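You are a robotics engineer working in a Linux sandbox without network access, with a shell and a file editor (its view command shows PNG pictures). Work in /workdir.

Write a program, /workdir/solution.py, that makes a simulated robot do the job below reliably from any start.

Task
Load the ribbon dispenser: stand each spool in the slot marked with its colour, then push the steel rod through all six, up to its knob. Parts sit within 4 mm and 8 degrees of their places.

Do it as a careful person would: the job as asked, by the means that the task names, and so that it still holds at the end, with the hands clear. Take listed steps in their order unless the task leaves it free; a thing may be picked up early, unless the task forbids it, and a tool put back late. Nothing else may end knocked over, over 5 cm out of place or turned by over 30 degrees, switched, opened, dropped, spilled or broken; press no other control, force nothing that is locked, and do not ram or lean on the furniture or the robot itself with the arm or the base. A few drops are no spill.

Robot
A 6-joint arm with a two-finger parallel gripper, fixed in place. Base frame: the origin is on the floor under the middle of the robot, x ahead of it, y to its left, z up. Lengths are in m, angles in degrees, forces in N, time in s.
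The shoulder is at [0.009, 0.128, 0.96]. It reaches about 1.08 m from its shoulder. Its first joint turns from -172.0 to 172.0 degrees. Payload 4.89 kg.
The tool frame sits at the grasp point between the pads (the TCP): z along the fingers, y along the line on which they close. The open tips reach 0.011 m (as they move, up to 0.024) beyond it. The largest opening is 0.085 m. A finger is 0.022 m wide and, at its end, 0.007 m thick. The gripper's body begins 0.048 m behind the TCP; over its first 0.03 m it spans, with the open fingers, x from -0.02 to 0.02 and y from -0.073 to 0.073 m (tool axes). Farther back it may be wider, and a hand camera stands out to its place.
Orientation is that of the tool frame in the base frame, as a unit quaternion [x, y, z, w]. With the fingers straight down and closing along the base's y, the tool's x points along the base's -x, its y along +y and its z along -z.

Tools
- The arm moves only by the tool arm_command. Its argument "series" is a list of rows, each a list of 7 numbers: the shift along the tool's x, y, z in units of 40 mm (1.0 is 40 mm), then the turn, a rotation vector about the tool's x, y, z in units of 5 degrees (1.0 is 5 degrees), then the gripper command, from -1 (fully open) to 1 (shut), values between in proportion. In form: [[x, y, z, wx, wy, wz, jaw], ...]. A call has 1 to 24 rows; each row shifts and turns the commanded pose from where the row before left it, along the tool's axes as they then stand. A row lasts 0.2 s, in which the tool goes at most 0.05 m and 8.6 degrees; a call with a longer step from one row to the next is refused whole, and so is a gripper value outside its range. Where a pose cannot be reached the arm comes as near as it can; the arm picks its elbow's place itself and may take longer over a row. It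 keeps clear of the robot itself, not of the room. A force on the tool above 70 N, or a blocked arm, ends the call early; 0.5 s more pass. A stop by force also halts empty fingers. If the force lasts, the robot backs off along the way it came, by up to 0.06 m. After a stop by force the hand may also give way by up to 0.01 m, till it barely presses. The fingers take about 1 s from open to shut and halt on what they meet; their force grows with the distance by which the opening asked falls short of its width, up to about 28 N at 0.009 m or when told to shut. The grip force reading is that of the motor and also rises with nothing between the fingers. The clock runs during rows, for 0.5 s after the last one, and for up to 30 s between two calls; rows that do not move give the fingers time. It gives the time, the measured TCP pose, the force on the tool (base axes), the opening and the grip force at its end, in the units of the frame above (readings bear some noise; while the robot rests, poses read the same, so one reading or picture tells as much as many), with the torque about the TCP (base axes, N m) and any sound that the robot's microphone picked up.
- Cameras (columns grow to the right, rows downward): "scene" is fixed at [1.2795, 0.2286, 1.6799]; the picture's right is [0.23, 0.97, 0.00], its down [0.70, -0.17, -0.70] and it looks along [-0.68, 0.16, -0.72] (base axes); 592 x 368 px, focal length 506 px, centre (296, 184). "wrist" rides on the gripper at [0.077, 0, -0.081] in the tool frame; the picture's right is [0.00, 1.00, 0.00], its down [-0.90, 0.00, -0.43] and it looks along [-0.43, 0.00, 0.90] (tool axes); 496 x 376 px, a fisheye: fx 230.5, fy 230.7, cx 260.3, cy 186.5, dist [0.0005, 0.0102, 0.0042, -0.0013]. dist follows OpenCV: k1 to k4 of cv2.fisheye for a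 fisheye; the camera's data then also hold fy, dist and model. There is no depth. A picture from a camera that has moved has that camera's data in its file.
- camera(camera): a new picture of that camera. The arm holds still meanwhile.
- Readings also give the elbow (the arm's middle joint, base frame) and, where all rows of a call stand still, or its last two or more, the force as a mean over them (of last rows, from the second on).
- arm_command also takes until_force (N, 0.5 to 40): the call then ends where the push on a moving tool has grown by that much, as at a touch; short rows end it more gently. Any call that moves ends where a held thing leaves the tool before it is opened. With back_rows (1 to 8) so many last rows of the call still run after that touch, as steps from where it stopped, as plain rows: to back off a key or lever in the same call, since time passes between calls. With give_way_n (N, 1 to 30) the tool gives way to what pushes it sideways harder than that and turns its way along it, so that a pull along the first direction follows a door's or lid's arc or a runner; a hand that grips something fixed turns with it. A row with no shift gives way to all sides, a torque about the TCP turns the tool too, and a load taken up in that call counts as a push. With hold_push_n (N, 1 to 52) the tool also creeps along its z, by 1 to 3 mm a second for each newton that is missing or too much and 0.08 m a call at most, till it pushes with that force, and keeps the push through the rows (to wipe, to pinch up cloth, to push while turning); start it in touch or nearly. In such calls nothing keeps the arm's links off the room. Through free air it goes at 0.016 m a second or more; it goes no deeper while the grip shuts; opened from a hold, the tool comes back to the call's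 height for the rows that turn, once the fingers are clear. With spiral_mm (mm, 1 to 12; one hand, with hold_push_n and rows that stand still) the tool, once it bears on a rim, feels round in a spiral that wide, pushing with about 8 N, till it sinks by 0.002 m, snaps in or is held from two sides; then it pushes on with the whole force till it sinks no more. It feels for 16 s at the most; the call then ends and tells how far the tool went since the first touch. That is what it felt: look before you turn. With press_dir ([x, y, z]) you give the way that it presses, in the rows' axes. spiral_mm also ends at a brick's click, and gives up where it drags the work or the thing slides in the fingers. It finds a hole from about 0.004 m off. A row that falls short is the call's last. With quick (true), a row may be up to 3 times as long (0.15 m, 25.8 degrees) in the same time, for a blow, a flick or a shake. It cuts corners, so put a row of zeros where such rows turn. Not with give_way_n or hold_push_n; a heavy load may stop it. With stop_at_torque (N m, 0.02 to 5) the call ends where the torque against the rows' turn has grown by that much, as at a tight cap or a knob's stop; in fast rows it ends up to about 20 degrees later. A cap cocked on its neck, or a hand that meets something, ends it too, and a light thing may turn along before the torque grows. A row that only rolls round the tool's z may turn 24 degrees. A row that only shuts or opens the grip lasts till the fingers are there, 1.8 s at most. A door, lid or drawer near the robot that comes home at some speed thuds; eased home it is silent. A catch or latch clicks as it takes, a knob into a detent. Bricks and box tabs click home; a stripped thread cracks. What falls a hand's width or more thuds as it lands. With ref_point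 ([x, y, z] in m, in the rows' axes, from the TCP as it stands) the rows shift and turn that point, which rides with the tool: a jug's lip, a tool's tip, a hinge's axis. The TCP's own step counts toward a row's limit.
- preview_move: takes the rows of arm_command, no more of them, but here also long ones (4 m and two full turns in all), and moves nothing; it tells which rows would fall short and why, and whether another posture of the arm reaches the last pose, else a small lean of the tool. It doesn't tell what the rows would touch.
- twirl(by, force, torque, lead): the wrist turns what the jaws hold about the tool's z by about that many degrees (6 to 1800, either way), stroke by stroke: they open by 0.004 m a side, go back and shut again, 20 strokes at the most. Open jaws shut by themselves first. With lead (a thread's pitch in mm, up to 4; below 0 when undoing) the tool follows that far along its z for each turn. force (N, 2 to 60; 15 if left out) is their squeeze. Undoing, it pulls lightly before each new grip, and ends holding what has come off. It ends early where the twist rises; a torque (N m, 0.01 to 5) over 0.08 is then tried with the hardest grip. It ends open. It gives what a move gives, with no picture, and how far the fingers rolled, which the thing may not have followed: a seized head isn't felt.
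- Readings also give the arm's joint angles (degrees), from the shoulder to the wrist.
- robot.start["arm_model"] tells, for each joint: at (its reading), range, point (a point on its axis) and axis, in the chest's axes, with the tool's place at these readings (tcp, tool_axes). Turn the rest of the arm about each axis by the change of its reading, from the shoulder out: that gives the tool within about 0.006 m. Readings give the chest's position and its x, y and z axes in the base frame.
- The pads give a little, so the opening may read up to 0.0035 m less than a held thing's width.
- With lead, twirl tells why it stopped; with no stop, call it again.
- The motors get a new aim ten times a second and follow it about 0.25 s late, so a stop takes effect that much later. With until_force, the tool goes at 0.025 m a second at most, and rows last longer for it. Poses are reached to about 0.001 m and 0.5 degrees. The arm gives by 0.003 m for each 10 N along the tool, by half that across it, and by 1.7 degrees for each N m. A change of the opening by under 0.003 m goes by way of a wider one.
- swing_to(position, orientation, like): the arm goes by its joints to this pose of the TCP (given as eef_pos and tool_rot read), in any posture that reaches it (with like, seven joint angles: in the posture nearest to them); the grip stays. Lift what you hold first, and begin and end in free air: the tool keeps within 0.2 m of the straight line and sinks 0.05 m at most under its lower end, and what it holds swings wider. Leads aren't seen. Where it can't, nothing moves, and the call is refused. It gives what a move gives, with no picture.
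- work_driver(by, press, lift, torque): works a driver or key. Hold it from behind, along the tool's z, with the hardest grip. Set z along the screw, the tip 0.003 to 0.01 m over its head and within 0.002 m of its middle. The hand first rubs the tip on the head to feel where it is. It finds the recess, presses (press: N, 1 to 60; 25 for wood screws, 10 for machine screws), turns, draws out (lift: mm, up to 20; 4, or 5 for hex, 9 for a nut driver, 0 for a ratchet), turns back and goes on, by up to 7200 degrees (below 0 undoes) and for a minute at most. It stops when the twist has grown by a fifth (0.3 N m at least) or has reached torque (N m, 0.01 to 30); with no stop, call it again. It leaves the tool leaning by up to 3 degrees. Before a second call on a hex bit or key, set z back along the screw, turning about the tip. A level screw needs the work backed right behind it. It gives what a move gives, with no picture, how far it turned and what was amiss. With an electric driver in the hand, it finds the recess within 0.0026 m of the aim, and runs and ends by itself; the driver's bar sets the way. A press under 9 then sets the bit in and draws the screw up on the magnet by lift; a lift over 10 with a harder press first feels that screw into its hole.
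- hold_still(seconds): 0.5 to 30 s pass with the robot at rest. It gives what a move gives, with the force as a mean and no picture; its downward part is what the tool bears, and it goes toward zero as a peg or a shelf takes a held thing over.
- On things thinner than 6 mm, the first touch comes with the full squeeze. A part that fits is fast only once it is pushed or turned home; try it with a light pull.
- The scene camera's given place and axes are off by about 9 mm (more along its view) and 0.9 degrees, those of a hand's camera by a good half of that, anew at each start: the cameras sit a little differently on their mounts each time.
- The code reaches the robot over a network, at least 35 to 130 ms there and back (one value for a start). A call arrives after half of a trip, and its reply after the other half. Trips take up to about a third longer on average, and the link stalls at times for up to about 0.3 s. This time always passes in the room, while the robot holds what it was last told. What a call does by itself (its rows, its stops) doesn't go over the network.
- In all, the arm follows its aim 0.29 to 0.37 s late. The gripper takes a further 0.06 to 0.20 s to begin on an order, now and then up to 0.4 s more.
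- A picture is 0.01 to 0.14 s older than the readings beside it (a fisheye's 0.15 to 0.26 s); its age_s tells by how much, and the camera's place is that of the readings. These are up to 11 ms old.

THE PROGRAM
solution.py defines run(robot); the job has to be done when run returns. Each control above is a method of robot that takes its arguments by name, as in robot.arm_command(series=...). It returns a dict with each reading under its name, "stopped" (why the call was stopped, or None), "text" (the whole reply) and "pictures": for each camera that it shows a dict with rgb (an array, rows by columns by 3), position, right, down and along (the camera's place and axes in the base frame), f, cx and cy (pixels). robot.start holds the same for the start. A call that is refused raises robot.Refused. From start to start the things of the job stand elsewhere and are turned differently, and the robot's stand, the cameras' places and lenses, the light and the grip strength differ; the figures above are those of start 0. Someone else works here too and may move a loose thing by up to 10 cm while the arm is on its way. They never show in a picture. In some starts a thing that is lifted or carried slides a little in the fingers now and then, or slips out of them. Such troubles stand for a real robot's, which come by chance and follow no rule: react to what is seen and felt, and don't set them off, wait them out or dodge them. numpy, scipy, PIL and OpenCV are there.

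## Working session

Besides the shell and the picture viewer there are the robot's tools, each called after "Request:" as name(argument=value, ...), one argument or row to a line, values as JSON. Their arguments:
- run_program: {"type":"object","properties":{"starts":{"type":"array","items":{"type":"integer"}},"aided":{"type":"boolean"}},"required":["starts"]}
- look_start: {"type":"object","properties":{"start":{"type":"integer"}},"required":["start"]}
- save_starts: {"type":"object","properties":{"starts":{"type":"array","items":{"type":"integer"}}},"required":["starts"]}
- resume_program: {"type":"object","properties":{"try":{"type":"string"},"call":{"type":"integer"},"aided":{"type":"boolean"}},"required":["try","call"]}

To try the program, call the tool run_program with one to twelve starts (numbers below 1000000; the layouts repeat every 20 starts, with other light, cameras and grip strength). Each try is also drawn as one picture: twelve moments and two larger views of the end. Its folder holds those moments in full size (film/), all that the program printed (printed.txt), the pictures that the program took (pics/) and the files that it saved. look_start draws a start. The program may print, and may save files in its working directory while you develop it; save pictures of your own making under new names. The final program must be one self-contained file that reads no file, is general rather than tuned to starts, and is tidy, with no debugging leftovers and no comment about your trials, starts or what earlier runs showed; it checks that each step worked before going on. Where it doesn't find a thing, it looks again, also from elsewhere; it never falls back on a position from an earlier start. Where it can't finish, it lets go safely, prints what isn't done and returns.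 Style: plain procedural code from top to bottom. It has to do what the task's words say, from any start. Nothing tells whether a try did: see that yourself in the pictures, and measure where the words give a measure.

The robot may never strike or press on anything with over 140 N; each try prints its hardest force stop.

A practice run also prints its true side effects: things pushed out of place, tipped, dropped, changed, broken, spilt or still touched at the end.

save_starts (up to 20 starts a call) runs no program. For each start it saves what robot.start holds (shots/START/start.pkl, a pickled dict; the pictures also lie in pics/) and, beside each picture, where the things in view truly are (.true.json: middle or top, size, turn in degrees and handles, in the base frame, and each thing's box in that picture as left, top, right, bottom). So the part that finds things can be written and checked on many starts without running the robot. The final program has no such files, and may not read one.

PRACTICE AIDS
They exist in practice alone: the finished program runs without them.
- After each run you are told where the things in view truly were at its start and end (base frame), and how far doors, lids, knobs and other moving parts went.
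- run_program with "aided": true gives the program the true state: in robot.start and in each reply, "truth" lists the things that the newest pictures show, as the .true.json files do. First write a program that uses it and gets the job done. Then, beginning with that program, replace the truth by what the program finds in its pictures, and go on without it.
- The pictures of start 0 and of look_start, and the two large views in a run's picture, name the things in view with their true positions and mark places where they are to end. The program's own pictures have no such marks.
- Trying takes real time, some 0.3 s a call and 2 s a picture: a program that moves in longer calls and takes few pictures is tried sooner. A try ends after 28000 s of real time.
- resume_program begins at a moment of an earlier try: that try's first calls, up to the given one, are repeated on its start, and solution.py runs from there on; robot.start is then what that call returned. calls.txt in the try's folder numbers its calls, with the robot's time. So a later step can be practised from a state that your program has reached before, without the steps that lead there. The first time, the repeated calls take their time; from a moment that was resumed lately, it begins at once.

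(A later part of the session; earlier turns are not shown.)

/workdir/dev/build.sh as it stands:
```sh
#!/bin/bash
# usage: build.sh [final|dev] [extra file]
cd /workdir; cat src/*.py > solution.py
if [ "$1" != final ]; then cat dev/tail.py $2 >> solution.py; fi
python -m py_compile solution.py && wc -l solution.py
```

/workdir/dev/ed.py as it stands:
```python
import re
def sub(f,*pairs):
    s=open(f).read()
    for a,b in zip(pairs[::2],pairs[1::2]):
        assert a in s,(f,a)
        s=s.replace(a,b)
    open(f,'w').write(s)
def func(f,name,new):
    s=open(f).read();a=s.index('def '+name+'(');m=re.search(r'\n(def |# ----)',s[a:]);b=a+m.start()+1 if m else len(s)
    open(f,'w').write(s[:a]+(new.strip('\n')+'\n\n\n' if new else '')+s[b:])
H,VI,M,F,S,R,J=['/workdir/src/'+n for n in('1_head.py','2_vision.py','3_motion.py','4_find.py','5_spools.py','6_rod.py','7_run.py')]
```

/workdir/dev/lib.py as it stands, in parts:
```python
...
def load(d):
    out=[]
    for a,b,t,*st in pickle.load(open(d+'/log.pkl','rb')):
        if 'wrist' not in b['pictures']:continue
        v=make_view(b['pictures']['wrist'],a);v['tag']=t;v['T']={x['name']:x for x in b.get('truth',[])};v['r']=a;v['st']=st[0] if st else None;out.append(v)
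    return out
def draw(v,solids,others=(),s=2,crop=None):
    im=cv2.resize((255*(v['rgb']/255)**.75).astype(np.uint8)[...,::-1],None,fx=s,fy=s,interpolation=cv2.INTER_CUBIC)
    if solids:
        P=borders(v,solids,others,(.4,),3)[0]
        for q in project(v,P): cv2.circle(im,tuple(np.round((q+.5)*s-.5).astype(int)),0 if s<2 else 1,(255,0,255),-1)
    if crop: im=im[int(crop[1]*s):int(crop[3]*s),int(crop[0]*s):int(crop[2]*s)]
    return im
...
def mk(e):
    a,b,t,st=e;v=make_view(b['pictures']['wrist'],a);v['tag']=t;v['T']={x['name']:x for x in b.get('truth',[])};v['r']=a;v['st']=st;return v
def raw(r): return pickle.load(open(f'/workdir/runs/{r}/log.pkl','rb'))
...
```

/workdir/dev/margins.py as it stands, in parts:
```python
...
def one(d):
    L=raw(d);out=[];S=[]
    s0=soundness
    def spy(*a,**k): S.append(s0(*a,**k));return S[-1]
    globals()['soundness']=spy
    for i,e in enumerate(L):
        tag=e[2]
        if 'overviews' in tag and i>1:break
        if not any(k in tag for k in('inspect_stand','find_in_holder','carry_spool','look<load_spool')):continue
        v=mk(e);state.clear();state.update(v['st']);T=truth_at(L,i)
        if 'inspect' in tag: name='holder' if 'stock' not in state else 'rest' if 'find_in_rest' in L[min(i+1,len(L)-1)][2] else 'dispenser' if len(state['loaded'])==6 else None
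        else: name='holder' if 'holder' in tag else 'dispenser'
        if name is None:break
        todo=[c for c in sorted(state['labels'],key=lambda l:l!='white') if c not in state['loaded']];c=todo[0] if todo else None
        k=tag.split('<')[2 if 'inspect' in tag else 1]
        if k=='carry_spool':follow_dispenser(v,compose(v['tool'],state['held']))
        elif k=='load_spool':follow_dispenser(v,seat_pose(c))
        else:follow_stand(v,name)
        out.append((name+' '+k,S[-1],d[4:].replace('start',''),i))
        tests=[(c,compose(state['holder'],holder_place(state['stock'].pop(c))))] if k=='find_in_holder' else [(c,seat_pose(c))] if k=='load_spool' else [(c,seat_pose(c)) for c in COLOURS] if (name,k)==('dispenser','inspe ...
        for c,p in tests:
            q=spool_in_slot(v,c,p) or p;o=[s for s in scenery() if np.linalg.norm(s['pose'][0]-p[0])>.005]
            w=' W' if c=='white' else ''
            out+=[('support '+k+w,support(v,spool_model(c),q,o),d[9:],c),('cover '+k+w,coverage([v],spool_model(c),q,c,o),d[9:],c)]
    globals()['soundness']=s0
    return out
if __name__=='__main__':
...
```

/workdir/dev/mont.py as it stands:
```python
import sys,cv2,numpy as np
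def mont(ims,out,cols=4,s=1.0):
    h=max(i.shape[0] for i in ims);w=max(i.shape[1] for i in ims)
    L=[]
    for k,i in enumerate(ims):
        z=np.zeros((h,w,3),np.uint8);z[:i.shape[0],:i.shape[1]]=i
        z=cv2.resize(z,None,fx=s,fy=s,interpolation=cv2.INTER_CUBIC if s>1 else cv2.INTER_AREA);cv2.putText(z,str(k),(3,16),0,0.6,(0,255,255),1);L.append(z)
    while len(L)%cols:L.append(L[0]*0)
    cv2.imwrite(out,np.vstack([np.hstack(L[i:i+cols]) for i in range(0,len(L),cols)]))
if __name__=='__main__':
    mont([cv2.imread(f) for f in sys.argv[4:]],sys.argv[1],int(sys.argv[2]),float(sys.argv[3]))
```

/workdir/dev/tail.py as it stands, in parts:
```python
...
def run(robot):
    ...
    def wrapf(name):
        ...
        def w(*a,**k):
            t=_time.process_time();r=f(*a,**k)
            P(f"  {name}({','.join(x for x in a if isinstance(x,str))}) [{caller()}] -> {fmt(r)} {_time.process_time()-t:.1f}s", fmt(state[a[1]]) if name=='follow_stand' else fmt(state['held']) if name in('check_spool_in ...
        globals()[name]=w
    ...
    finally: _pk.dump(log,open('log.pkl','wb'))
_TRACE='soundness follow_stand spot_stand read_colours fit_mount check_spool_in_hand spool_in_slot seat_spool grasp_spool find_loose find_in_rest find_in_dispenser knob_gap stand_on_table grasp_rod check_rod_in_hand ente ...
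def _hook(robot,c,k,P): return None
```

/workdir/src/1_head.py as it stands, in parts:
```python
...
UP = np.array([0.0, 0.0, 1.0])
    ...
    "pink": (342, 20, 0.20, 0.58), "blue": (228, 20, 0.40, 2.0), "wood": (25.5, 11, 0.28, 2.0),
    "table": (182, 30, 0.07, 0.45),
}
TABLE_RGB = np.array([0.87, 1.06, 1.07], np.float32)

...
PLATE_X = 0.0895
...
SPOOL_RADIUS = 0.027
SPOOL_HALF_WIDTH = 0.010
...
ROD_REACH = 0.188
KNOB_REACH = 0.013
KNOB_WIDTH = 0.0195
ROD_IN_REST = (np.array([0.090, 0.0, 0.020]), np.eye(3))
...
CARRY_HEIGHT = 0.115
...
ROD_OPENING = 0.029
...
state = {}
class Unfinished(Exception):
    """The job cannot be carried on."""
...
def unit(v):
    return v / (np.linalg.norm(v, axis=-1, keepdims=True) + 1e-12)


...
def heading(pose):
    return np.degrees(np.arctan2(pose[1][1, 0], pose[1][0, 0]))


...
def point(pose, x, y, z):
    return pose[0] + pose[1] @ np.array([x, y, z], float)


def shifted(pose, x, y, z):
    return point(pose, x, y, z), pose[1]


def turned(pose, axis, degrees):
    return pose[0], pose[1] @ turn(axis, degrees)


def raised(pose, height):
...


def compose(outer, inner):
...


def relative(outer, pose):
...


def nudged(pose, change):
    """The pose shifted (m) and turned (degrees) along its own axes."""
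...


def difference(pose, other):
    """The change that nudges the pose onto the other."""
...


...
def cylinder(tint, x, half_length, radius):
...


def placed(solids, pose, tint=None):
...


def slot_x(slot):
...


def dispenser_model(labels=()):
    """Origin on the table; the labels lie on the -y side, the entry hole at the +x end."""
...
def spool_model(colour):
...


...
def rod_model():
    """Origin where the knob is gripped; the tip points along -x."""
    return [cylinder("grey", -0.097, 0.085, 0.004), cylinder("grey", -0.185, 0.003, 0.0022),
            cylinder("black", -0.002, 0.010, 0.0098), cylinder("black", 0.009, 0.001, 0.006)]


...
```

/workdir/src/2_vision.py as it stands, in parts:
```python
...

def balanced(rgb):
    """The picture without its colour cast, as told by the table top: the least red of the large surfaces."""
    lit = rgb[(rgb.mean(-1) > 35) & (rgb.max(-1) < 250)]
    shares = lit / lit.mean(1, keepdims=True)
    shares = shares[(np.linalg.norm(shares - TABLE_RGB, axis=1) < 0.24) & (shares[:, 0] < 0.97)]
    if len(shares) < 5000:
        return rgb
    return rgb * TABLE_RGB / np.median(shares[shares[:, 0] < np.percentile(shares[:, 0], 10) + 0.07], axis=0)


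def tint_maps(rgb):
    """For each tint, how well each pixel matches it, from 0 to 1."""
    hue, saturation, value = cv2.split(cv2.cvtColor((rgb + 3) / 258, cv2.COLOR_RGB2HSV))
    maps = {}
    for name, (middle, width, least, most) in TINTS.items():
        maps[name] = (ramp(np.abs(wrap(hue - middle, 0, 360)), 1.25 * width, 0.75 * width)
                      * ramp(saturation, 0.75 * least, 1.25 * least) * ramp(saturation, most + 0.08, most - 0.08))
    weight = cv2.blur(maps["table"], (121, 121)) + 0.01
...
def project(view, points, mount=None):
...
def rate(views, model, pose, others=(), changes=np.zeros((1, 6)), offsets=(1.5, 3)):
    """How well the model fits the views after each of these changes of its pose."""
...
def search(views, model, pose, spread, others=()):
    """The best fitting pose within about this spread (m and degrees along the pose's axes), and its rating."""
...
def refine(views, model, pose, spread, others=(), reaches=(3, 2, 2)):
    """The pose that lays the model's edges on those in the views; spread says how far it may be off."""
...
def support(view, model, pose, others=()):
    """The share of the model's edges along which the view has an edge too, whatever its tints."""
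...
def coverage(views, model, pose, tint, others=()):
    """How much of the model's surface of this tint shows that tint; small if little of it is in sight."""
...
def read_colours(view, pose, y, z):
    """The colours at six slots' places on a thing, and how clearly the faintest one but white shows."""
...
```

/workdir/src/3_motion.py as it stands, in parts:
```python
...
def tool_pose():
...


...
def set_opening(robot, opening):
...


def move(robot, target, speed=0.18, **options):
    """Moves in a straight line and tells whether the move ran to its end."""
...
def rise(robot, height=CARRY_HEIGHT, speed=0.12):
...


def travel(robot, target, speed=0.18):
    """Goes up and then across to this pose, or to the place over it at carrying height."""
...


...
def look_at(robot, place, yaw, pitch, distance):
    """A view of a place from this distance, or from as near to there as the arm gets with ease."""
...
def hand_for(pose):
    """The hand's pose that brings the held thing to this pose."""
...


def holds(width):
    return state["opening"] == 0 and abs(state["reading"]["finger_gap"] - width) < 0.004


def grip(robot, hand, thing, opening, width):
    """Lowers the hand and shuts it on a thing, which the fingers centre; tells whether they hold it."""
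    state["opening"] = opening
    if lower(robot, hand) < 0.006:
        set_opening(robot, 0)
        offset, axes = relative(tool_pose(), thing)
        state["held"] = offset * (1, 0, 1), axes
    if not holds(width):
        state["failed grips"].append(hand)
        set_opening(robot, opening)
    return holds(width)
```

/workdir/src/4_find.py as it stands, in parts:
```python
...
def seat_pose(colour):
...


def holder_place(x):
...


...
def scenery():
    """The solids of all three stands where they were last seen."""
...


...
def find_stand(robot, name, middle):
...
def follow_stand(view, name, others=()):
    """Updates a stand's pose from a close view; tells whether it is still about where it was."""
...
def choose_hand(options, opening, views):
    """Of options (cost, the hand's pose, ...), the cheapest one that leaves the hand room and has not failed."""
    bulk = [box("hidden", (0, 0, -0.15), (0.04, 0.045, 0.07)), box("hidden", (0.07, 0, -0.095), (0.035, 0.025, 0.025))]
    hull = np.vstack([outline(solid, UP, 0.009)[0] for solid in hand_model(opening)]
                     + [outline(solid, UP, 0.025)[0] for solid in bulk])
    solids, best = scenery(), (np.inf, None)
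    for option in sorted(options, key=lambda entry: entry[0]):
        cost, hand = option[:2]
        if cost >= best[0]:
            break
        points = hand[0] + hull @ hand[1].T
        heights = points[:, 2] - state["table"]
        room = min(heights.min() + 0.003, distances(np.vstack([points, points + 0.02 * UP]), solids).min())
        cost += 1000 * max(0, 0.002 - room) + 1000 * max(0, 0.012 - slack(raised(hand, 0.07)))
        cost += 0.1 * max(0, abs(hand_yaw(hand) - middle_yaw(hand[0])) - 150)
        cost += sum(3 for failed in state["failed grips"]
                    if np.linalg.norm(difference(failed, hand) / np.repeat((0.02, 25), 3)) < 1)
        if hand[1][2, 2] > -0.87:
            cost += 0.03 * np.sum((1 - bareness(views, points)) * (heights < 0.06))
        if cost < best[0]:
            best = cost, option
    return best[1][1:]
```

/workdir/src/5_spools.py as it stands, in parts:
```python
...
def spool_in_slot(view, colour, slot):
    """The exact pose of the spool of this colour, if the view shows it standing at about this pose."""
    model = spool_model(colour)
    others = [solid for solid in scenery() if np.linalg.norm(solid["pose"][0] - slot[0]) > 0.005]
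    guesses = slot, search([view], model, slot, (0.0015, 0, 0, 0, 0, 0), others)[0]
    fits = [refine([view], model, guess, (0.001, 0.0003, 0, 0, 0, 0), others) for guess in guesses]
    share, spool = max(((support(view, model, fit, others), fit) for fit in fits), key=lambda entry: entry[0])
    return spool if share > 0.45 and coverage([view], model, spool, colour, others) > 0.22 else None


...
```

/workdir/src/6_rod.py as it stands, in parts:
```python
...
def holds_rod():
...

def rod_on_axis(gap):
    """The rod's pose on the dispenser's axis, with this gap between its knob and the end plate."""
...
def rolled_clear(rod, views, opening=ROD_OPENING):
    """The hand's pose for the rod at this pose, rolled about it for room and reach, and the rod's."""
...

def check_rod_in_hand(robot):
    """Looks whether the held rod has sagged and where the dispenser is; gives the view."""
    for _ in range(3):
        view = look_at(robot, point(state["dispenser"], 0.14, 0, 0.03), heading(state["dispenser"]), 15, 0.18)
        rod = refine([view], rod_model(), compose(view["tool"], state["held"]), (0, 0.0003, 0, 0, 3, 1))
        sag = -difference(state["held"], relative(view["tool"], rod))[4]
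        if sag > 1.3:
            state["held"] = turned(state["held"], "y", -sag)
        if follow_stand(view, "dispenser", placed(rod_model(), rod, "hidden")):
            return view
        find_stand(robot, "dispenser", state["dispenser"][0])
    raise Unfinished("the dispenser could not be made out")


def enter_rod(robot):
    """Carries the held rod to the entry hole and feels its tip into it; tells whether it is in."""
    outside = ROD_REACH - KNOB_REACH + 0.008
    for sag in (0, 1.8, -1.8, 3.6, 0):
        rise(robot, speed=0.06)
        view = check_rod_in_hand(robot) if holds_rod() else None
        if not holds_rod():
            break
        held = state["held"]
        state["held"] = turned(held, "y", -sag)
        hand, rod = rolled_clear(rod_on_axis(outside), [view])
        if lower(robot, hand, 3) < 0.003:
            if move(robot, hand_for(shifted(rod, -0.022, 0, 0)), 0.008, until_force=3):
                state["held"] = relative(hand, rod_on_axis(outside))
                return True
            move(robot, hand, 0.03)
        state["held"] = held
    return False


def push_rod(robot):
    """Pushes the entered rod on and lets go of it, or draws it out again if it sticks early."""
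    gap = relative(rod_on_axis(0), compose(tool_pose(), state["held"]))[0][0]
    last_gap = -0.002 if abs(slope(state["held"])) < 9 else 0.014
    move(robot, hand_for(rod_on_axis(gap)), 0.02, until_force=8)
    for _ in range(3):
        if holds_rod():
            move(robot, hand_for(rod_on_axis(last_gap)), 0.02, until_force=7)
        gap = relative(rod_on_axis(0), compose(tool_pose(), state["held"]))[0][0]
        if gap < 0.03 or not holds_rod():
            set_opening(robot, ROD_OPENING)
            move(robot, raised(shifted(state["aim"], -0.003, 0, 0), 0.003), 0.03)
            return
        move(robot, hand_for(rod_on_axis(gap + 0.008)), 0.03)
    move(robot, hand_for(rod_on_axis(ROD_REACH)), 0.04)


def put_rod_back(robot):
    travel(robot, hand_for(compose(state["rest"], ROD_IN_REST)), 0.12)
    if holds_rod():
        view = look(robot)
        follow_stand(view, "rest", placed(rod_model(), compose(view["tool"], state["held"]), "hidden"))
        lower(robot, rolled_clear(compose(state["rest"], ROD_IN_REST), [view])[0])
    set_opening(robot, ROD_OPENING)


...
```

Request:
resume_program(
  try="028_start213",
  call=118,
  aided=true,
)

```text
start 213: the program ran to its end; ended at 382 s after 28 calls; force stops 0; side effects: rib rod is still touched; picture: runs/029_start213/film.png
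truly, at the start (base frame, m): ribbon dispenser middle [0.402, 0.482, 0.733], turned 28.0 degrees; red spool middle [0.69, 0.449, 0.736], turned -91.0 degrees; gold spool middle [0.742, 0.448, 0.736], turned -91.0 degrees; green spool middle [0.612, 0.45, 0.736], turned -91.0 degrees; pink spool middle [0.716, 0.448, 0.736], turned -91.0 degrees; blue spool middle [0.638, 0.449, 0.736], turned -91.0 degrees; white spool middle [0.664, 0.449, 0.736], turned -91.0 degrees; steel rod middle [0.384, 0.358, 0.725], turned -98.0 degrees; tally counter clear key middle [0.36, 0.642, 0.755], slid to -0.0 (shut 0.0, open 0.005); tally counter count key middle [0.394, 0.642, 0.755], slid to -0.0 (shut 0.0, open 0.005); rod rest middle [0.383, 0.358, 0.716], turned -8.0 degrees; tally counter middle [0.38, 0.63, 0.728], turned 180.0 degrees; kitchen scale tare button middle [0.64, 0.594, 0.724], slid to -0.0 (shut 0.0, open 0.002); small dish middle [0.38, 0.76, 0.718], turned 180.0 degrees; kitchen scale middle [0.585, 0.68, 0.714], turned 0.0 degrees; spool holder middle [0.677, 0.448, 0.714], turned -1.0 degrees
truly, at the end (base frame, m): ribbon dispenser middle [0.402, 0.482, 0.733], turned 28.0 degrees; red spool middle [0.345, 0.451, 0.746], turned -62.0 degrees; gold spool middle [0.369, 0.464, 0.746], turned -62.0 degrees; green spool middle [0.391, 0.477, 0.746], turned -62.0 degrees; pink spool middle [0.414, 0.489, 0.746], turned -62.0 degrees; blue spool middle [0.436, 0.5, 0.746], turned -62.0 degrees; white spool middle [0.46, 0.513, 0.746], turned -62.0 degrees; steel rod middle [0.547, 0.56, 0.81], turned -49.0 degrees; kitchen scale tare button middle [0.64, 0.594, 0.724], slid to -0.0 (shut 0.0, open 0.002); kitchen scale middle [0.585, 0.68, 0.714],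 turned 0.0 degrees; gold elastic cord middle [0.774, 0.652, 0.71]; spool holder middle [0.677, 0.45, 0.714], turned -1.0 degrees; ribbon bow middle [0.777, 0.684, 0.713], turned 175.0 degrees; tied ribbon middle [0.779, 0.7, 0.713], its own corners [[0.771, 0.68, 0.716], [0.784, 0.693, 0.712], [0.823, 0.764, 0.709], [0.771, 0.68, 0.713]], 100% lying open; tally counter count key middle [0.394, 0.642, 0.755], slid to -0.0 (shut 0.0, open 0.005); tally counter middle [0.38, 0.63, 0.728], turned 180.0 degrees
truly, parts that move: tally counter clear key slides from 0 (shut) to 5 (open) mm: -0 at the start, -0 to -0 on the way, -0 at the end; tally counter count key slides from 0 (shut) to 5 (open) mm: -0 at the start, -0 to -0 on the way, -0 at the end; kitchen scale tare button slides from 0 (shut) to 2 (open) mm: -0 at the start, -0 to -0 on the way, -0 at the end
true [-89.05  -0.01 -10.29]
free dz 40.1 [-0.14, 0.44, -0.69] [-0.01 -0.04 -0.01]  331.4
t: 331.4
eef_pos: [0.6269, 0.6009, 0.8313]
tool_rot: [-0.242, 0.97, 0.003, 0.0]
ft_force: [-0.2, -0.2, -0.6]
mean force: [-0.14, 0.44, -0.69]
torque: [0.03, -0.03, 0.01]
finger_gap: 0.0198
grip_force: 30.9
joint angles: [37.3, 54.5, 0.0, 55.5, 110.2, 89.7, 9.2]
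elbow: [0.3305, 0.2146, 1.2091]
joints allow a turn about the tool's z of: [160.0, -180.0]
chest position: [-0.0001, -0.0, 0.9601]
chest axes: [[1.0, 0.0, 0.0], [0.0, 1.0, 0.0], [0.0, 0.0, 1.0]]
0.5 0.006 dz 19.4 [0.1, 1.0, -1.1] [-0.03 -0.07  0.02] stopped in row 19: the force on the tool changed by as much as was asked; the commanded pose now lies on the row's line, as far along as the tool got 335.9
  still dz 19.5 [0.2, 0.04, -0.67] [ 0.02 -0.04 -0.01]  337.2
  true [-88.58   0.93 -10.03]
0.5 0.012 dz 19.0 [-0.2, -0.1, -0.7] [ 0.01 -0.05 -0.01] stopped in row 11: the force on the tool changed by as much as was asked; the commanded pose now lies on the row's line, as far along as the tool got 342.7
  still dz 19.6 [-0.11, 0.22, -0.85] [-0.02 -0.02  0.01]  344.0
  true [-88.22   0.11 -10.54]
0.8 0.008 dz 18.1 [0.8, 0.4, 0.8] [-0.04  0.18  0.01] stopped in row 17: the force on the tool changed by as much as was asked; the commanded pose now lies on the row's line, as far along as the tool got 350.8
  still dz 18.4 [-0.05, 0.22, 0.7] [-0.    0.24 -0.01]  352.1
  true [-87.79   0.15 -10.24]
0.5 0.02 dz 18.8 [0.4, 0.5, -0.6] [-0.03 -0.04 -0.01] stopped in row 8: the force on the tool changed by as much as was asked; the commanded pose now lies on the row's line, as far along as the tool got 357.1
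  still dz 19.1 [0.06, 0.0, -0.93] [-0.   -0.04 -0.02]  358.4
  true [-88.68  -0.17 -10.3 ]
step dz 20.4 [0.14, 0.06, -0.68] [ 0.02 -0.06  0.03]  365.7
step dz 18.3 [-0.11, 0.03, -0.79] [ 0.01 -0.05 -0.02]  367.8
step dz 17.1 [-0.3, -0.04, -0.66] [-0.03 -0.01  0.02]  370.0
step dz 14.6 [-0.2, 0.03, 0.84] [-0.01  0.22  0.01]  372.1
step dz 12.8 [0.54, -0.33, 0.18] [0.04 0.27 0.  ]  374.2
step dz 10.3 [0.63, 0.29, 0.77] [-0.01  0.2   0.03]  376.5
step dz 8.2 [0.12, 0.33, 0.84] [-0.01  0.25  0.03]  378.7
  true [-88.96   0.44  -5.86]
```

```bash
cd /workdir && cat > /tmp/a.py <<'E'
exec(open('/workdir/dev/lib.py').read())
A=[];B=[]
for d,i,e,T in pickle.load(open('/tmp/rodpics.pkl','rb')):
    v=mk(e);state.update(v['st']);c=relative(v['tool'],(np.array(T['steel rod']['centre']),np.eye(3)))[0]
    off=relative(state['held'],(c,np.eye(3)))[0]*1000+(89,0,0)
    if abs(off[1])>5:continue
    rod=compose(v['tool'],state['held']);m=rod_model()[2:];o=placed(rod_model()[:1],rod)
    f=refine([v],m,search([v],m,rod,(0,.0005,.005,0,0,0),o)[0],(0,.0003,.002,0,0,0),o)
    z=difference(rod,f)[2]*1000
    (B if abs(off[2])>1.8 else A).append(f'{z:.1f}' + (f'({off[2]:.0f})' if abs(off[2])>1.8 else ''))
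print(' '.join(A));print(' '.join(B))
L=raw('028_start268');ims=[]
for i,e in enumerate(L[:16]):
    if i<11:continue
    v=mk(e);state.update(v['st']);p=seat_pose('white');o=scenery();m=spool_model('white')
    b=cv2.GaussianBlur(e[1]['pictures']['wrist']['rgb'].astype(np.float32),(0,0),.7)
    px=project(v,point(p,0,0,.0255)).astype(int);c=v['rgb'][px[1],px[0]]
    print(i,e[2],'gain',v['rgb'].sum((0,1))/b.sum((0,1)),support(v,m,p,o),coverage([v],m,p,'white',o),c,1-c.min()/c.max())
    if i in(11,13):ims+=[draw(v,[],s=1),cv2.cvtColor((v['maps']['white']*255).astype(np.uint8),8)]
mont(ims,'/tmp/m.png',4,.75)
E
OMP_NUM_THREADS=1 python /tmp/a.py; OMP_NUM_THREADS=1 python dev/margins.py runs/028*
```

```text
-4.0 0.3 0.1 0.5 0.4 0.4 0.3 -0.2 -1.7 -1.8 -1.7 -1.7 -1.7 -1.2 -2.3 -2.3 -0.0 -0.0 -0.1 0.0 -0.1 -0.2 -0.2 -0.2 -0.1 -0.2 0.0 0.1 -0.2 0.2 0.4 0.1 -0.2 0.5 0.5 -0.4 0.1 -0.2 0.1 -0.3 0.6 0.1 -0.2 0.3 -0.1 -0.1 -0.6 1.0 0.2 0.6 -0.0 0.1 -0.1 -0.6 -0.0 -0.4 0.2 -0.8
-1.9(-5) -2.2(2) -1.2(-4) -1.3(2) -1.9(-6) -2.3(2) -0.2(-5) -0.2(-5) -0.3(2) -0.2(2) -0.2(-3) -0.4(-8) -0.2(2) -0.2(2) -0.3(-5) 2.3(2) -0.5(-7) -0.8(-5) -0.0(-5) -0.9(3) 0.1(-5) 0.1(2) -0.5(-10) -6.7(4) -6.6(4)
cover find_in_holder       40 med 0.70 | 0.41(211,gold) 0.41(281,gold) 0.42(306,gold) 0.45(213,gold)
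cover find_in_holder W     8 med 0.55 | 0.37(211,white) 0.43(213,white) 0.49(295,white) 0.53(283,white)
cover inspect_stand        40 med 0.86 | 0.66(229,red) 0.69(281,red) 0.71(225,red) 0.72(211,red)
cover inspect_stand W      8 med 0.80 | 0.60(229,white) 0.62(283,white) 0.78(225,white) 0.80(213,white)
cover load_spool           40 med 0.54 | 0.38(229,green) 0.40(213,green) 0.41(283,green) 0.42(295,green)
cover load_spool W         8 med 0.42 | 0.31(213,white) 0.36(211,white) 0.39(306,white) 0.41(229,white)
dispenser carry_spool      48 med 0.71 | 0.60(229,17) 0.62(213,16) 0.62(211,17) 0.63(211,14)
dispenser inspect_stand    8 med 0.61 | 0.53(211,28) 0.54(229,28) 0.56(213,27) 0.59(281,28)
dispenser load_spool       48 med 0.70 | 0.52(281,24) 0.57(281,27) 0.58(211,15) 0.59(225,26)
holder find_in_holder      48 med 0.58 | 0.48(229,10) 0.48(211,10) 0.48(281,10) 0.50(225,9)
holder inspect_stand       8 med 0.53 | 0.48(281,9) 0.49(229,9) 0.50(225,8) 0.51(211,9)
rest inspect_stand         8 med 0.73 | 0.70(281,29) 0.70(211,29) 0.71(225,28) 0.72(229,29)
support find_in_holder     40 med 0.81 | 0.68(281,pink) 0.71(281,gold) 0.73(229,pink) 0.73(306,pink)
support find_in_holder W   8 med 0.81 | 0.79(281,white) 0.79(225,white) 0.80(295,white) 0.81(306,white)
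support inspect_stand      40 med 0.79 | 0.66(281,pink) 0.67(213,pink) 0.70(211,gold) 0.70(283,gold)
support inspect_stand W    8 med 0.86 | 0.81(281,white) 0.81(283,white) 0.83(225,white) 0.85(213,white)
support load_spool         40 med 0.78 | 0.71(281,blue) 0.72(229,red) 0.73(281,gold) 0.74(229,pink)
support load_spool W       8 med 0.77 | 0.71(211,white) 0.73(229,white) 0.75(295,white) 0.76(213,white)Traceback (most recent call last):
  File "/tmp/a.py", line 15, in <module>
    v=mk(e);state.update(v['st']);p=seat_pose('white');o=scenery();m=spool_model('white')
                                    ~~~~~~~~~^^^^^^^^^
  File "/workdir/src/4_find.py", line 4, in seat_pose
    return shifted(state["dispenser"], slot_x(state["labels"].index(colour)), 0, AXIS_HEIGHT)
                                              ~~~~~~~~~~~~~~~~~~~~~^^^^^^^^
ValueError: tuple.index(x): x not in tuple
```

View /tmp/m.png

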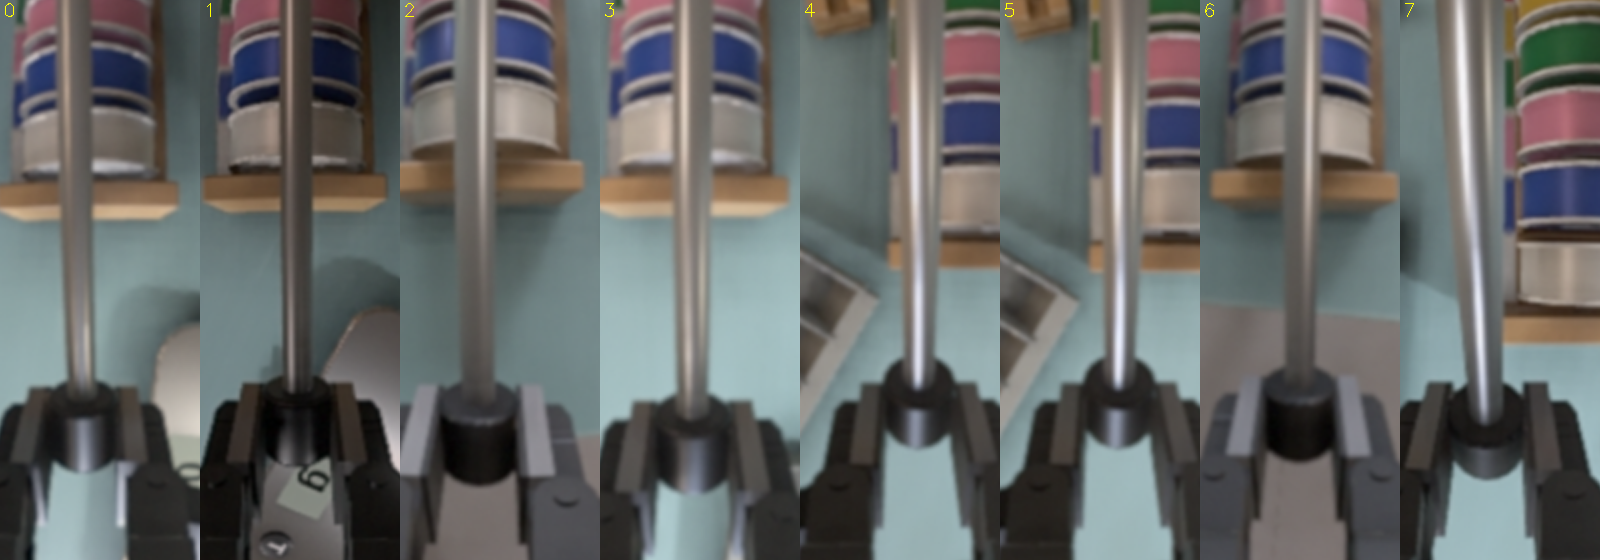

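```bash
cd /workdir && grep -v 'TRUE\|^t[0-9]' runs/028_start268/out.txt | sed 's/ \[[a-z_<]*\] ->/ ->/; s/look<look_at<//' | cut -c1-110 | head -44 | tr '\n' ';' ; cat > /tmp/a.py <<'E'
exec(open('/workdir/dev/lib.py').read())
L=raw('028_start268');ims=[];k=[i for i,e in enumerate(L) if 'look<load' in e[2]][0]
for i in (k,k+2):
    e=L[i];v=mk(e);state.update(v['st']);p=seat_pose('white');o=scenery();m=spool_model('white')
    b=cv2.GaussianBlur(e[1]['pictures']['wrist']['rgb'].astype(np.float32),(0,0),.7)
    px=project(v,point(p,0,0,.0255)).astype(int);c=v['rgb'][px[1],px[0]]
    print(i,e[2],'gain',v['rgb'].sum((0,1))/b.sum((0,1)),support(v,m,p,o),coverage([v],m,p,'white',o),c,1-c.min()/c.max())
    ims+=[draw(v,[],s=1),cv2.cvtColor((v['maps']['white']*255).astype(np.uint8),8)]
mont(ims,'/tmp/m.png',4,.75)
E
OMP_NUM_THREADS=1 python /tmp/a.py
```

```text
PIC 0 overviews;  soundness() -> 0.449 0.0s ;  spot_stand(dispenser) -> <[300.2 513.9 711. ] 10.3 0.0> 3.1s ;  soundness() -> 0.509 0.0s ;  spot_stand(holder) -> <[522.  507.3 700.9] -5.3 0.0> 4.1s ;  soundness() -> 0.438 0.0s ;  spot_stand(rest) -> <[277.6 412.5 710.4] -3.5 0.0> 4.0s ;PIC 1 study_dispenser;  soundness() -> 0.585 0.0s ;  read_colours() -> ((red, gold, green, pink, blue, white), 0.750) 0.0s ;PIC 2 study_dispenser;PIC 3 study_dispenser;PIC 4 study_dispenser;PIC 5 study_dispenser;PIC 6 study_dispenser;PIC 7 study_dispenser;PIC 8 overviews;  soundness() -> 0.515 0.0s ;  spot_stand(dispenser) -> <[293.5 516.6 701.6] 10.2 0.0> 3.3s ;PIC 9 study_dispenser;  soundness() -> 0.599 0.0s ;  read_colours() -> ((red, gold, green, pink, blue, white), 0.766) 0.0s ;PIC 10 study_dispenser;PIC 11 study_dispenser;PIC 12 study_dispenser;PIC 13 study_dispenser;PIC 14 study_dispenser;PIC 15 study_dispenser;PIC 16 overviews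;  soundness() -> 0.541 0.0s ;  spot_stand(dispenser) -> <[292.8 515.7 706.6] 10.2 0.0> 3.1s ;PIC 17 study_dispenser;  soundness() -> 0.587 0.0s ;  read_colours() -> ((red, gold, green, pink, blue, white), 0.804) 0.0s ;PIC 18 study_dispenser;PIC 19 study_dispenser;PIC 20 study_dispenser;PIC 21 study_dispenser;PIC 22 study_dispenser;PIC 23 study_dispenser;PIC 24 overviews;  soundness() -> 0.539 0.0s ;  spot_stand(dispenser) -> <[292.7 514.6 710.9] 10.1 0.0> 3.2s ;PIC 25 study_dispenser;35 look<load_spool<do_job gain [0.92 1.   1.07] 0.7925873 0.1396103 [109.64  93.97  81.68] 0.2550236
37 look<look_at<find_loose gain [0.93 0.99 1.08] 0.7615524 0.70896345 [112.82  94.71  82.42] 0.2694536
```

View /tmp/m.png

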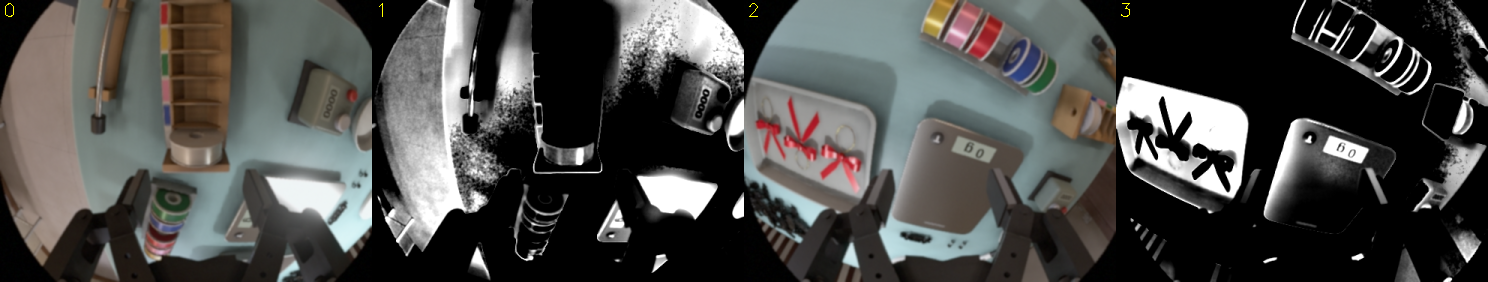

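```bash
cd /workdir && python - <<'E'
exec(open('dev/ed.py').read())
sub(H,"TABLE_RGB = np.array([0.87, 1.06, 1.07], np.float32)","TABLE_RGB = np.array([0.845, 1.06, 1.095], np.float32)")
func(VI,'balanced','''
def balanced(rgb):
    """The picture without the colour casts of the camera and of the lamps, as told by the table top."""
    lit = (rgb.mean(-1) > 35) & (rgb.max(-1) < 250)
    shares = (rgb + 1) / (rgb.mean(-1, keepdims=True) + 1)
    table = lit & (np.linalg.norm(shares - TABLE_RGB, axis=-1) < 0.24) & (shares[..., 0] < 0.97)
    if table.sum() < 5000:
        return rgb
    table &= shares[..., 0] < np.percentile(shares[table, 0], 10) + 0.07
    local = np.median(shares[table], axis=0)
    for _ in range(3):
        table = lit & (np.abs(shares - local) < (0.08, 0.03, 0.08)).all(-1)
        sums = np.dstack([shares * table[..., None], table])
        sums = cv2.blur(cv2.blur(sums, (61, 61)), (61, 61)) + 0.05 * sums.mean((0, 1)) + 1e-6
        local = sums[..., :3] / sums[..., 3:]
    return rgb * TABLE_RGB / local
''')
sub('dev/margins.py',"        if 'overviews' in tag and i>1:break\n","        if 'find_loose' in tag:break\n",
"        if name is None:break","        if name is None:continue",
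"    globals()['soundness']=s0\n","""        if k=='load_spool' and len(todo)>1:state['loaded']=state['loaded']+[c];neg=[(todo[1],seat_pose(todo[1]))]
        elif k=='find_in_holder' and c in('red','blue'):neg=[('white',compose(state['holder'],holder_place(x))) for x in W]
        else:neg=[]
        if k=='find_in_holder' and c=='white':W=[relative(state['holder'],tests[0][1])[0][0]]
        for c,p in neg:
            q=spool_in_slot(v,c,p) or p;o=scenery();w=' W' if c=='white' else ''
            out+=[('NEG support '+k+w,-support(v,spool_model(c),q,o),d[9:],c),('NEG cover '+k+w,-coverage([v],spool_model(c),q,c,o),d[9:],c)]
    globals()['soundness']=s0
""",
"        if not any(k in tag","""        if 'study_disp' in tag and i<8:
            v=mk(e);state.update([x[3] for x in L if x[3]['labels']][0]);out.append(('study rate',rate([v],dispenser_model(state['labels']),state['dispenser'])[0],d[9:],i))
            if i==1:out.append(('labels',read_colours(v,state['dispenser'],-.03,.026)[1],d[9:],i))
        if not any(k in tag""","r[:4]","r[:3]")
E
OMP_NUM_THREADS=1 python /tmp/a.py; OMP_NUM_THREADS=1 python dev/margins.py runs/028* runs/021* runs/016_start12 runs/016_start9
```

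```text
35 look<load_spool<do_job gain [0.85 1.01 1.15] 0.79359543 0.34179667 [104.49  94.05  85.37] 0.18302733
37 look<look_at<find_loose gain [0.89 1.   1.11] 0.76127136 0.799946 [101.21  95.22  91.06] 0.10025948
NEG cover find_in_holder W 24 med -0.11 | -0.25(9,white) -0.22(281,white) -0.19(107,white)
NEG cover load_spool       61 med -0.00 | -0.02(211,gold) -0.01(231,gold) -0.01(306,gold)
NEG support find_in_holder W 24 med -0.23 | -0.31(211,white) -0.31(281,white) -0.31(213,white)
NEG support load_spool     61 med -0.34 | -0.59(306,blue) -0.57(107,blue) -0.48(12,blue)
cover find_in_holder       60 med 0.71 | 0.41(281,gold) 0.42(306,gold) 0.44(107,gold)
cover find_in_holder W     13 med 0.54 | 0.47(211,white) 0.51(295,white) 0.51(268,white)
cover inspect_stand        60 med 0.87 | 0.63(225,red) 0.65(229,red) 0.66(281,red)
cover inspect_stand W      12 med 0.76 | 0.60(12,white) 0.61(229,white) 0.62(9,white)
cover load_spool           60 med 0.51 | 0.37(231,green) 0.41(229,green) 0.42(213,green)
cover load_spool W         13 med 0.43 | 0.31(9,white) 0.32(213,white) 0.35(268,white)
dispenser carry_spool      73 med 0.75 | 0.60(231,19) 0.60(9,14) 0.62(229,17)
dispenser inspect_stand    12 med 0.63 | 0.54(211,28) 0.55(229,28) 0.59(281,28)
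dispenser load_spool       73 med 0.72 | 0.53(281,24) 0.55(211,15) 0.56(281,27)
holder find_in_holder      73 med 0.54 | 0.33(9,19) 0.34(229,19) 0.36(295,18)
holder inspect_stand       16 med 0.53 | 0.50(281,9) 0.50(229,9) 0.51(231,11)
labels                     9 med 0.99 | 0.13(9,1) 0.93(225,1) 0.98(268,1)
rest inspect_stand         12 med 0.74 | 0.69(231,31) 0.72(225,28) 0.72(211,29)
study rate                 91 med 0.76 | 0.64(268,6) 0.65(225,3) 0.65(211,5)
support find_in_holder     60 med 0.81 | 0.68(281,pink) 0.70(281,gold) 0.73(229,pink)
support find_in_holder W   13 med 0.81 | 0.78(9,white) 0.79(281,white) 0.79(225,white)
support inspect_stand      60 med 0.79 | 0.66(107,pink) 0.66(281,pink) 0.67(213,pink)
support inspect_stand W    12 med 0.86 | 0.82(281,white) 0.83(225,white) 0.84(283,white)
support load_spool         60 med 0.79 | 0.71(281,blue) 0.72(229,red) 0.73(281,gold)
support load_spool W       13 med 0.77 | 0.71(211,white) 0.73(229,white) 0.75(295,white)
```

View /tmp/m.png

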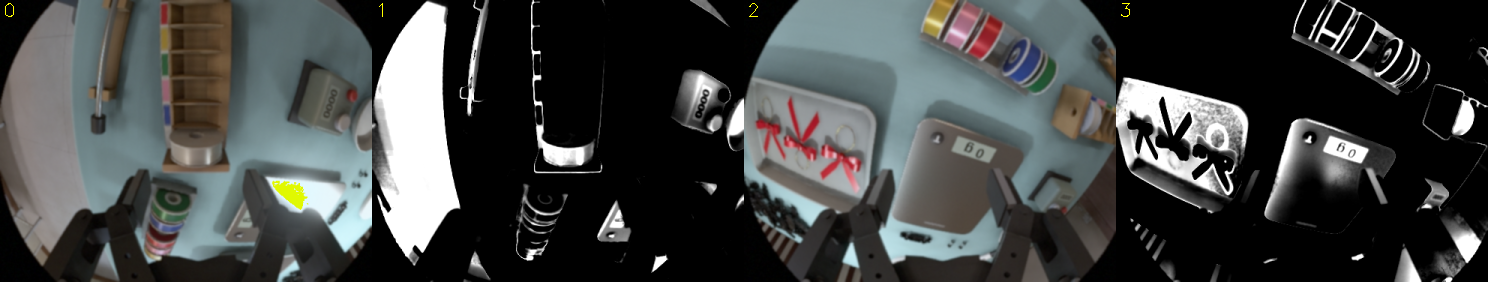

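```bash
cd /workdir && python - <<'E'
exec(open('dev/ed.py').read())
sub(H,'"table": (182, 30, 0.07, 0.45)','"table": (186, 30, 0.115, 0.45)',
'KNOB_REACH = 0.013\n','ROD_RADIUS = 0.004\nKNOB_REACH = 0.013\n',
'cylinder("grey", -0.097, 0.085, 0.004)','cylinder("grey", -0.097, 0.085, ROD_RADIUS)')
sub(S,'colour, others) > 0.22 else','colour, others) > 0.15 else')
func(M,'lower','''
def way_out(hand):
    """The way up that keeps to the plane between the fingers."""
    return unit(UP - hand[1][2, 1] * hand[1][:, 1])


def lower(robot, target, force=5, way=UP):
    """Comes down this way on a pose, by feel; tells how far short of it the hand ended."""
    drop = max(0.04, state["table"] + CARRY_HEIGHT - target[0][2])
    if travel(robot, (target[0] + drop * way / way[2], target[1]), 0.12):
        move(robot, target, 0.022, until_force=force)
    return np.linalg.norm(tool_pose()[0] - target[0])


def release(robot, opening):
    """Opens the fingers and draws them off what was between them."""
    set_opening(robot, opening)
    position, axes = state["aim"]
    move(robot, (position + 0.022 * way_out(state["aim"]), axes), 0.04)
''')
sub(M,'if lower(robot, hand) < 0.006:','if lower(robot, hand, 5, way_out(hand)) < 0.006:',
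'''append(hand)
        set_opening(robot, opening)''','''append(hand)
        release(robot, opening)''')
sub(F,'points + 0.02 * UP]), solids).min())','points + 0.02 * way_out(hand)]), solids).min())')
func(R,'check_rod_in_hand','''
def check_dispenser(robot):
    """Looks past the held rod where the dispenser is; gives the view."""
    for _ in range(3):
        view = look_at(robot, point(state["dispenser"], 0.14, 0, 0.03), heading(state["dispenser"]), 15, 0.18)
        if follow_stand(view, "dispenser", placed(rod_model(), held_pose(), "hidden")) or not holds_rod():
            return view
        find_stand(robot, "dispenser", state["dispenser"][0])
    raise Unfinished("the dispenser could not be made out")


def feel_tip(robot, view):
    """Learns how far the held rod has sagged by laying its tip, which is out of sight, on the first spool."""
    on_spool = raised(rod_on_axis(slot_x(5) + ROD_REACH - PLATE_X - KNOB_REACH), SPOOL_RADIUS + ROD_RADIUS)
    for height in (0.05, 0.015, 0.015):
        hand, rod = rolled_clear(on_spool, [view])
        if not (move(robot, raised(hand, height), 2 * height) and holds_rod()):
            return False
        move(robot, raised(hand, -0.015), 0.015, until_force=0.5)
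        if not holds_rod():
            return False
        drop = (held_pose()[0] - rod[0])[2] / rod[1][2, 2]
        state["held"] = turned(state["held"], "y", -np.degrees(drop / (ROD_REACH - SPOOL_HALF_WIDTH)))
        move(robot, raised(state["aim"], 0.01), 0.05)
        if abs(drop) < 0.01:
            return True
    return False
''')
func(R,'enter_rod','''
def enter_rod(robot):
    """Carries the held rod to the entry hole and feels its tip into it; tells whether it is in."""
    outside = ROD_REACH - KNOB_REACH + 0.008
    for side, lift in ((0, 0), (0, 0.003), (0, -0.003), (0.003, 0), (-0.003, 0)):
        rise(robot, speed=0.06)
        view = check_dispenser(robot) if holds_rod() else None
        if not (holds_rod() and feel_tip(robot, view)):
            continue
        hand, rod = rolled_clear(shifted(rod_on_axis(outside), 0, side, lift), [view])
        if move(robot, raised(hand, 0.04), 0.06) and move(robot, hand, 0.022, until_force=3):
            if move(robot, hand_for(shifted(rod, -0.022, 0, 0)), 0.008, until_force=3):
                state["held"] = nudged(state["held"], np.degrees([0, 0, 0, 0, -lift, side]) / ROD_REACH)
                return True
            move(robot, hand, 0.03)
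    return False
''')
sub(R,'compose(tool_pose(), state["held"])','held_pose()')
sub(J,'compose(tool_pose(), state["held"])','held_pose()')
sub(M,'def holds(width):','''def held_pose():
    return compose(tool_pose(), state["held"])


def holds(width):''')
sub('dev/tail.py',"'check_rod_in_hand')","'feel_tip')","check_rod_in_hand enter","feel_tip shaft_hidden enter")
E
OMP_NUM_THREADS=1 python dev/margins.py runs/028* runs/021* runs/016_start12 runs/016_start9 | grep -v support; sed -n '/^def push_rod/,/^def find_in_disp/p' src/6_rod.py | head -3
```

```text
NEG cover find_in_holder W 24 med -0.16 | -0.30(9,white) -0.29(9,white) -0.22(281,white)
NEG cover load_spool       61 med -0.00 | -0.01(211,gold) -0.01(231,gold) -0.01(306,gold)
cover find_in_holder       60 med 0.71 | 0.41(281,gold) 0.42(306,gold) 0.43(107,gold)
cover find_in_holder W     13 med 0.54 | 0.47(211,white) 0.51(295,white) 0.51(268,white)
cover inspect_stand        60 med 0.87 | 0.65(229,red) 0.66(281,red) 0.69(225,red)
cover inspect_stand W      12 med 0.80 | 0.60(12,white) 0.61(9,white) 0.62(107,white)
cover load_spool           60 med 0.51 | 0.37(231,green) 0.41(229,green) 0.42(213,green)
cover load_spool W         13 med 0.42 | 0.31(9,white) 0.32(213,white) 0.34(268,white)
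dispenser carry_spool      73 med 0.73 | 0.58(231,19) 0.59(9,14) 0.59(229,17)
dispenser inspect_stand    12 med 0.63 | 0.53(211,28) 0.54(229,28) 0.58(281,28)
dispenser load_spool       73 med 0.72 | 0.51(281,24) 0.53(281,27) 0.55(225,26)
holder find_in_holder      73 med 0.58 | 0.45(9,10) 0.48(9,19) 0.48(281,10)
holder inspect_stand       16 med 0.53 | 0.49(281,9) 0.49(229,9) 0.51(231,11)
labels                     9 med 0.99 | 0.13(9,1) 0.93(225,1) 0.98(268,1)
rest inspect_stand         12 med 0.73 | 0.68(231,31) 0.71(211,29) 0.72(281,29)
study rate                 91 med 0.75 | 0.63(268,6) 0.63(229,5) 0.64(211,5)
def push_rod(robot):
    """Pushes the entered rod on and lets go of it, or draws it out again if it sticks early."""
    gap = relative(rod_on_axis(0), held_pose())[0][0]
```

```bash
cd /workdir && python - <<'E'
exec(open('dev/ed.py').read())
sub(M,'''    position, axes = state["aim"]
    move(robot, (position + 0.022''','''    position, axes = shifted(state["aim"], -0.004, 0, 0)
    move(robot, (position + 0.022''')
sub(R,'move(robot, raised(hand, height), 2 * height)','move(robot, raised(hand, height), 0.1)',
'''            set_opening(robot, ROD_OPENING)
            move(robot, raised(shifted(state["aim"], -0.003, 0, 0), 0.003), 0.03)
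            return''','''            return release(robot, ROD_OPENING)''',
'''[view])[0])
    set_opening(robot, ROD_OPENING)''','''[view])[0])
    release(robot, ROD_OPENING)''')
func(R,'enter_rod','''
def try_hole(robot, hand, rod):
    """Brings the tip before the entry hole and on into it; it is in if the hole then keeps it from rising."""
    if not (move(robot, raised(hand, 0.04), 0.06) and move(robot, hand, 0.022, until_force=3)):
        return False
    if move(robot, hand_for(shifted(rod, -0.022, 0, 0)), 0.008, until_force=3):
        if not move(robot, hand_for(shifted(rod, -0.022, 0, 0.01)), 0.008, until_force=0.5):
            return holds_rod()
    move(robot, hand, 0.03)
    return False


def enter_rod(robot):
    """Carries the held rod to the dispenser and feels its tip into the entry hole; tells whether it is in."""
    outside = ROD_REACH - KNOB_REACH + 0.008
    for pitch, yaw in ((0, 0), (0, 0), (1, 0), (-1, 0), (0, 1), (0, -1)):
        rise(robot, speed=0.06)
        view = check_dispenser(robot) if holds_rod() else None
        if holds_rod() and feel_tip(robot, view):
            held = state["held"]
            state["held"] = turned(turned(held, "y", pitch), "z", yaw)
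            hand, rod = rolled_clear(rod_on_axis(outside), [view])
            if try_hole(robot, hand, rod):
                state["held"] = relative(hand, rod_on_axis(outside))
                return True
            state["held"] = held
    return False
''')
sub('dev/tail.py',"shaft_hidden","try_hole")
E
dev/build.sh dev
```

```text
1330 solution.py
```

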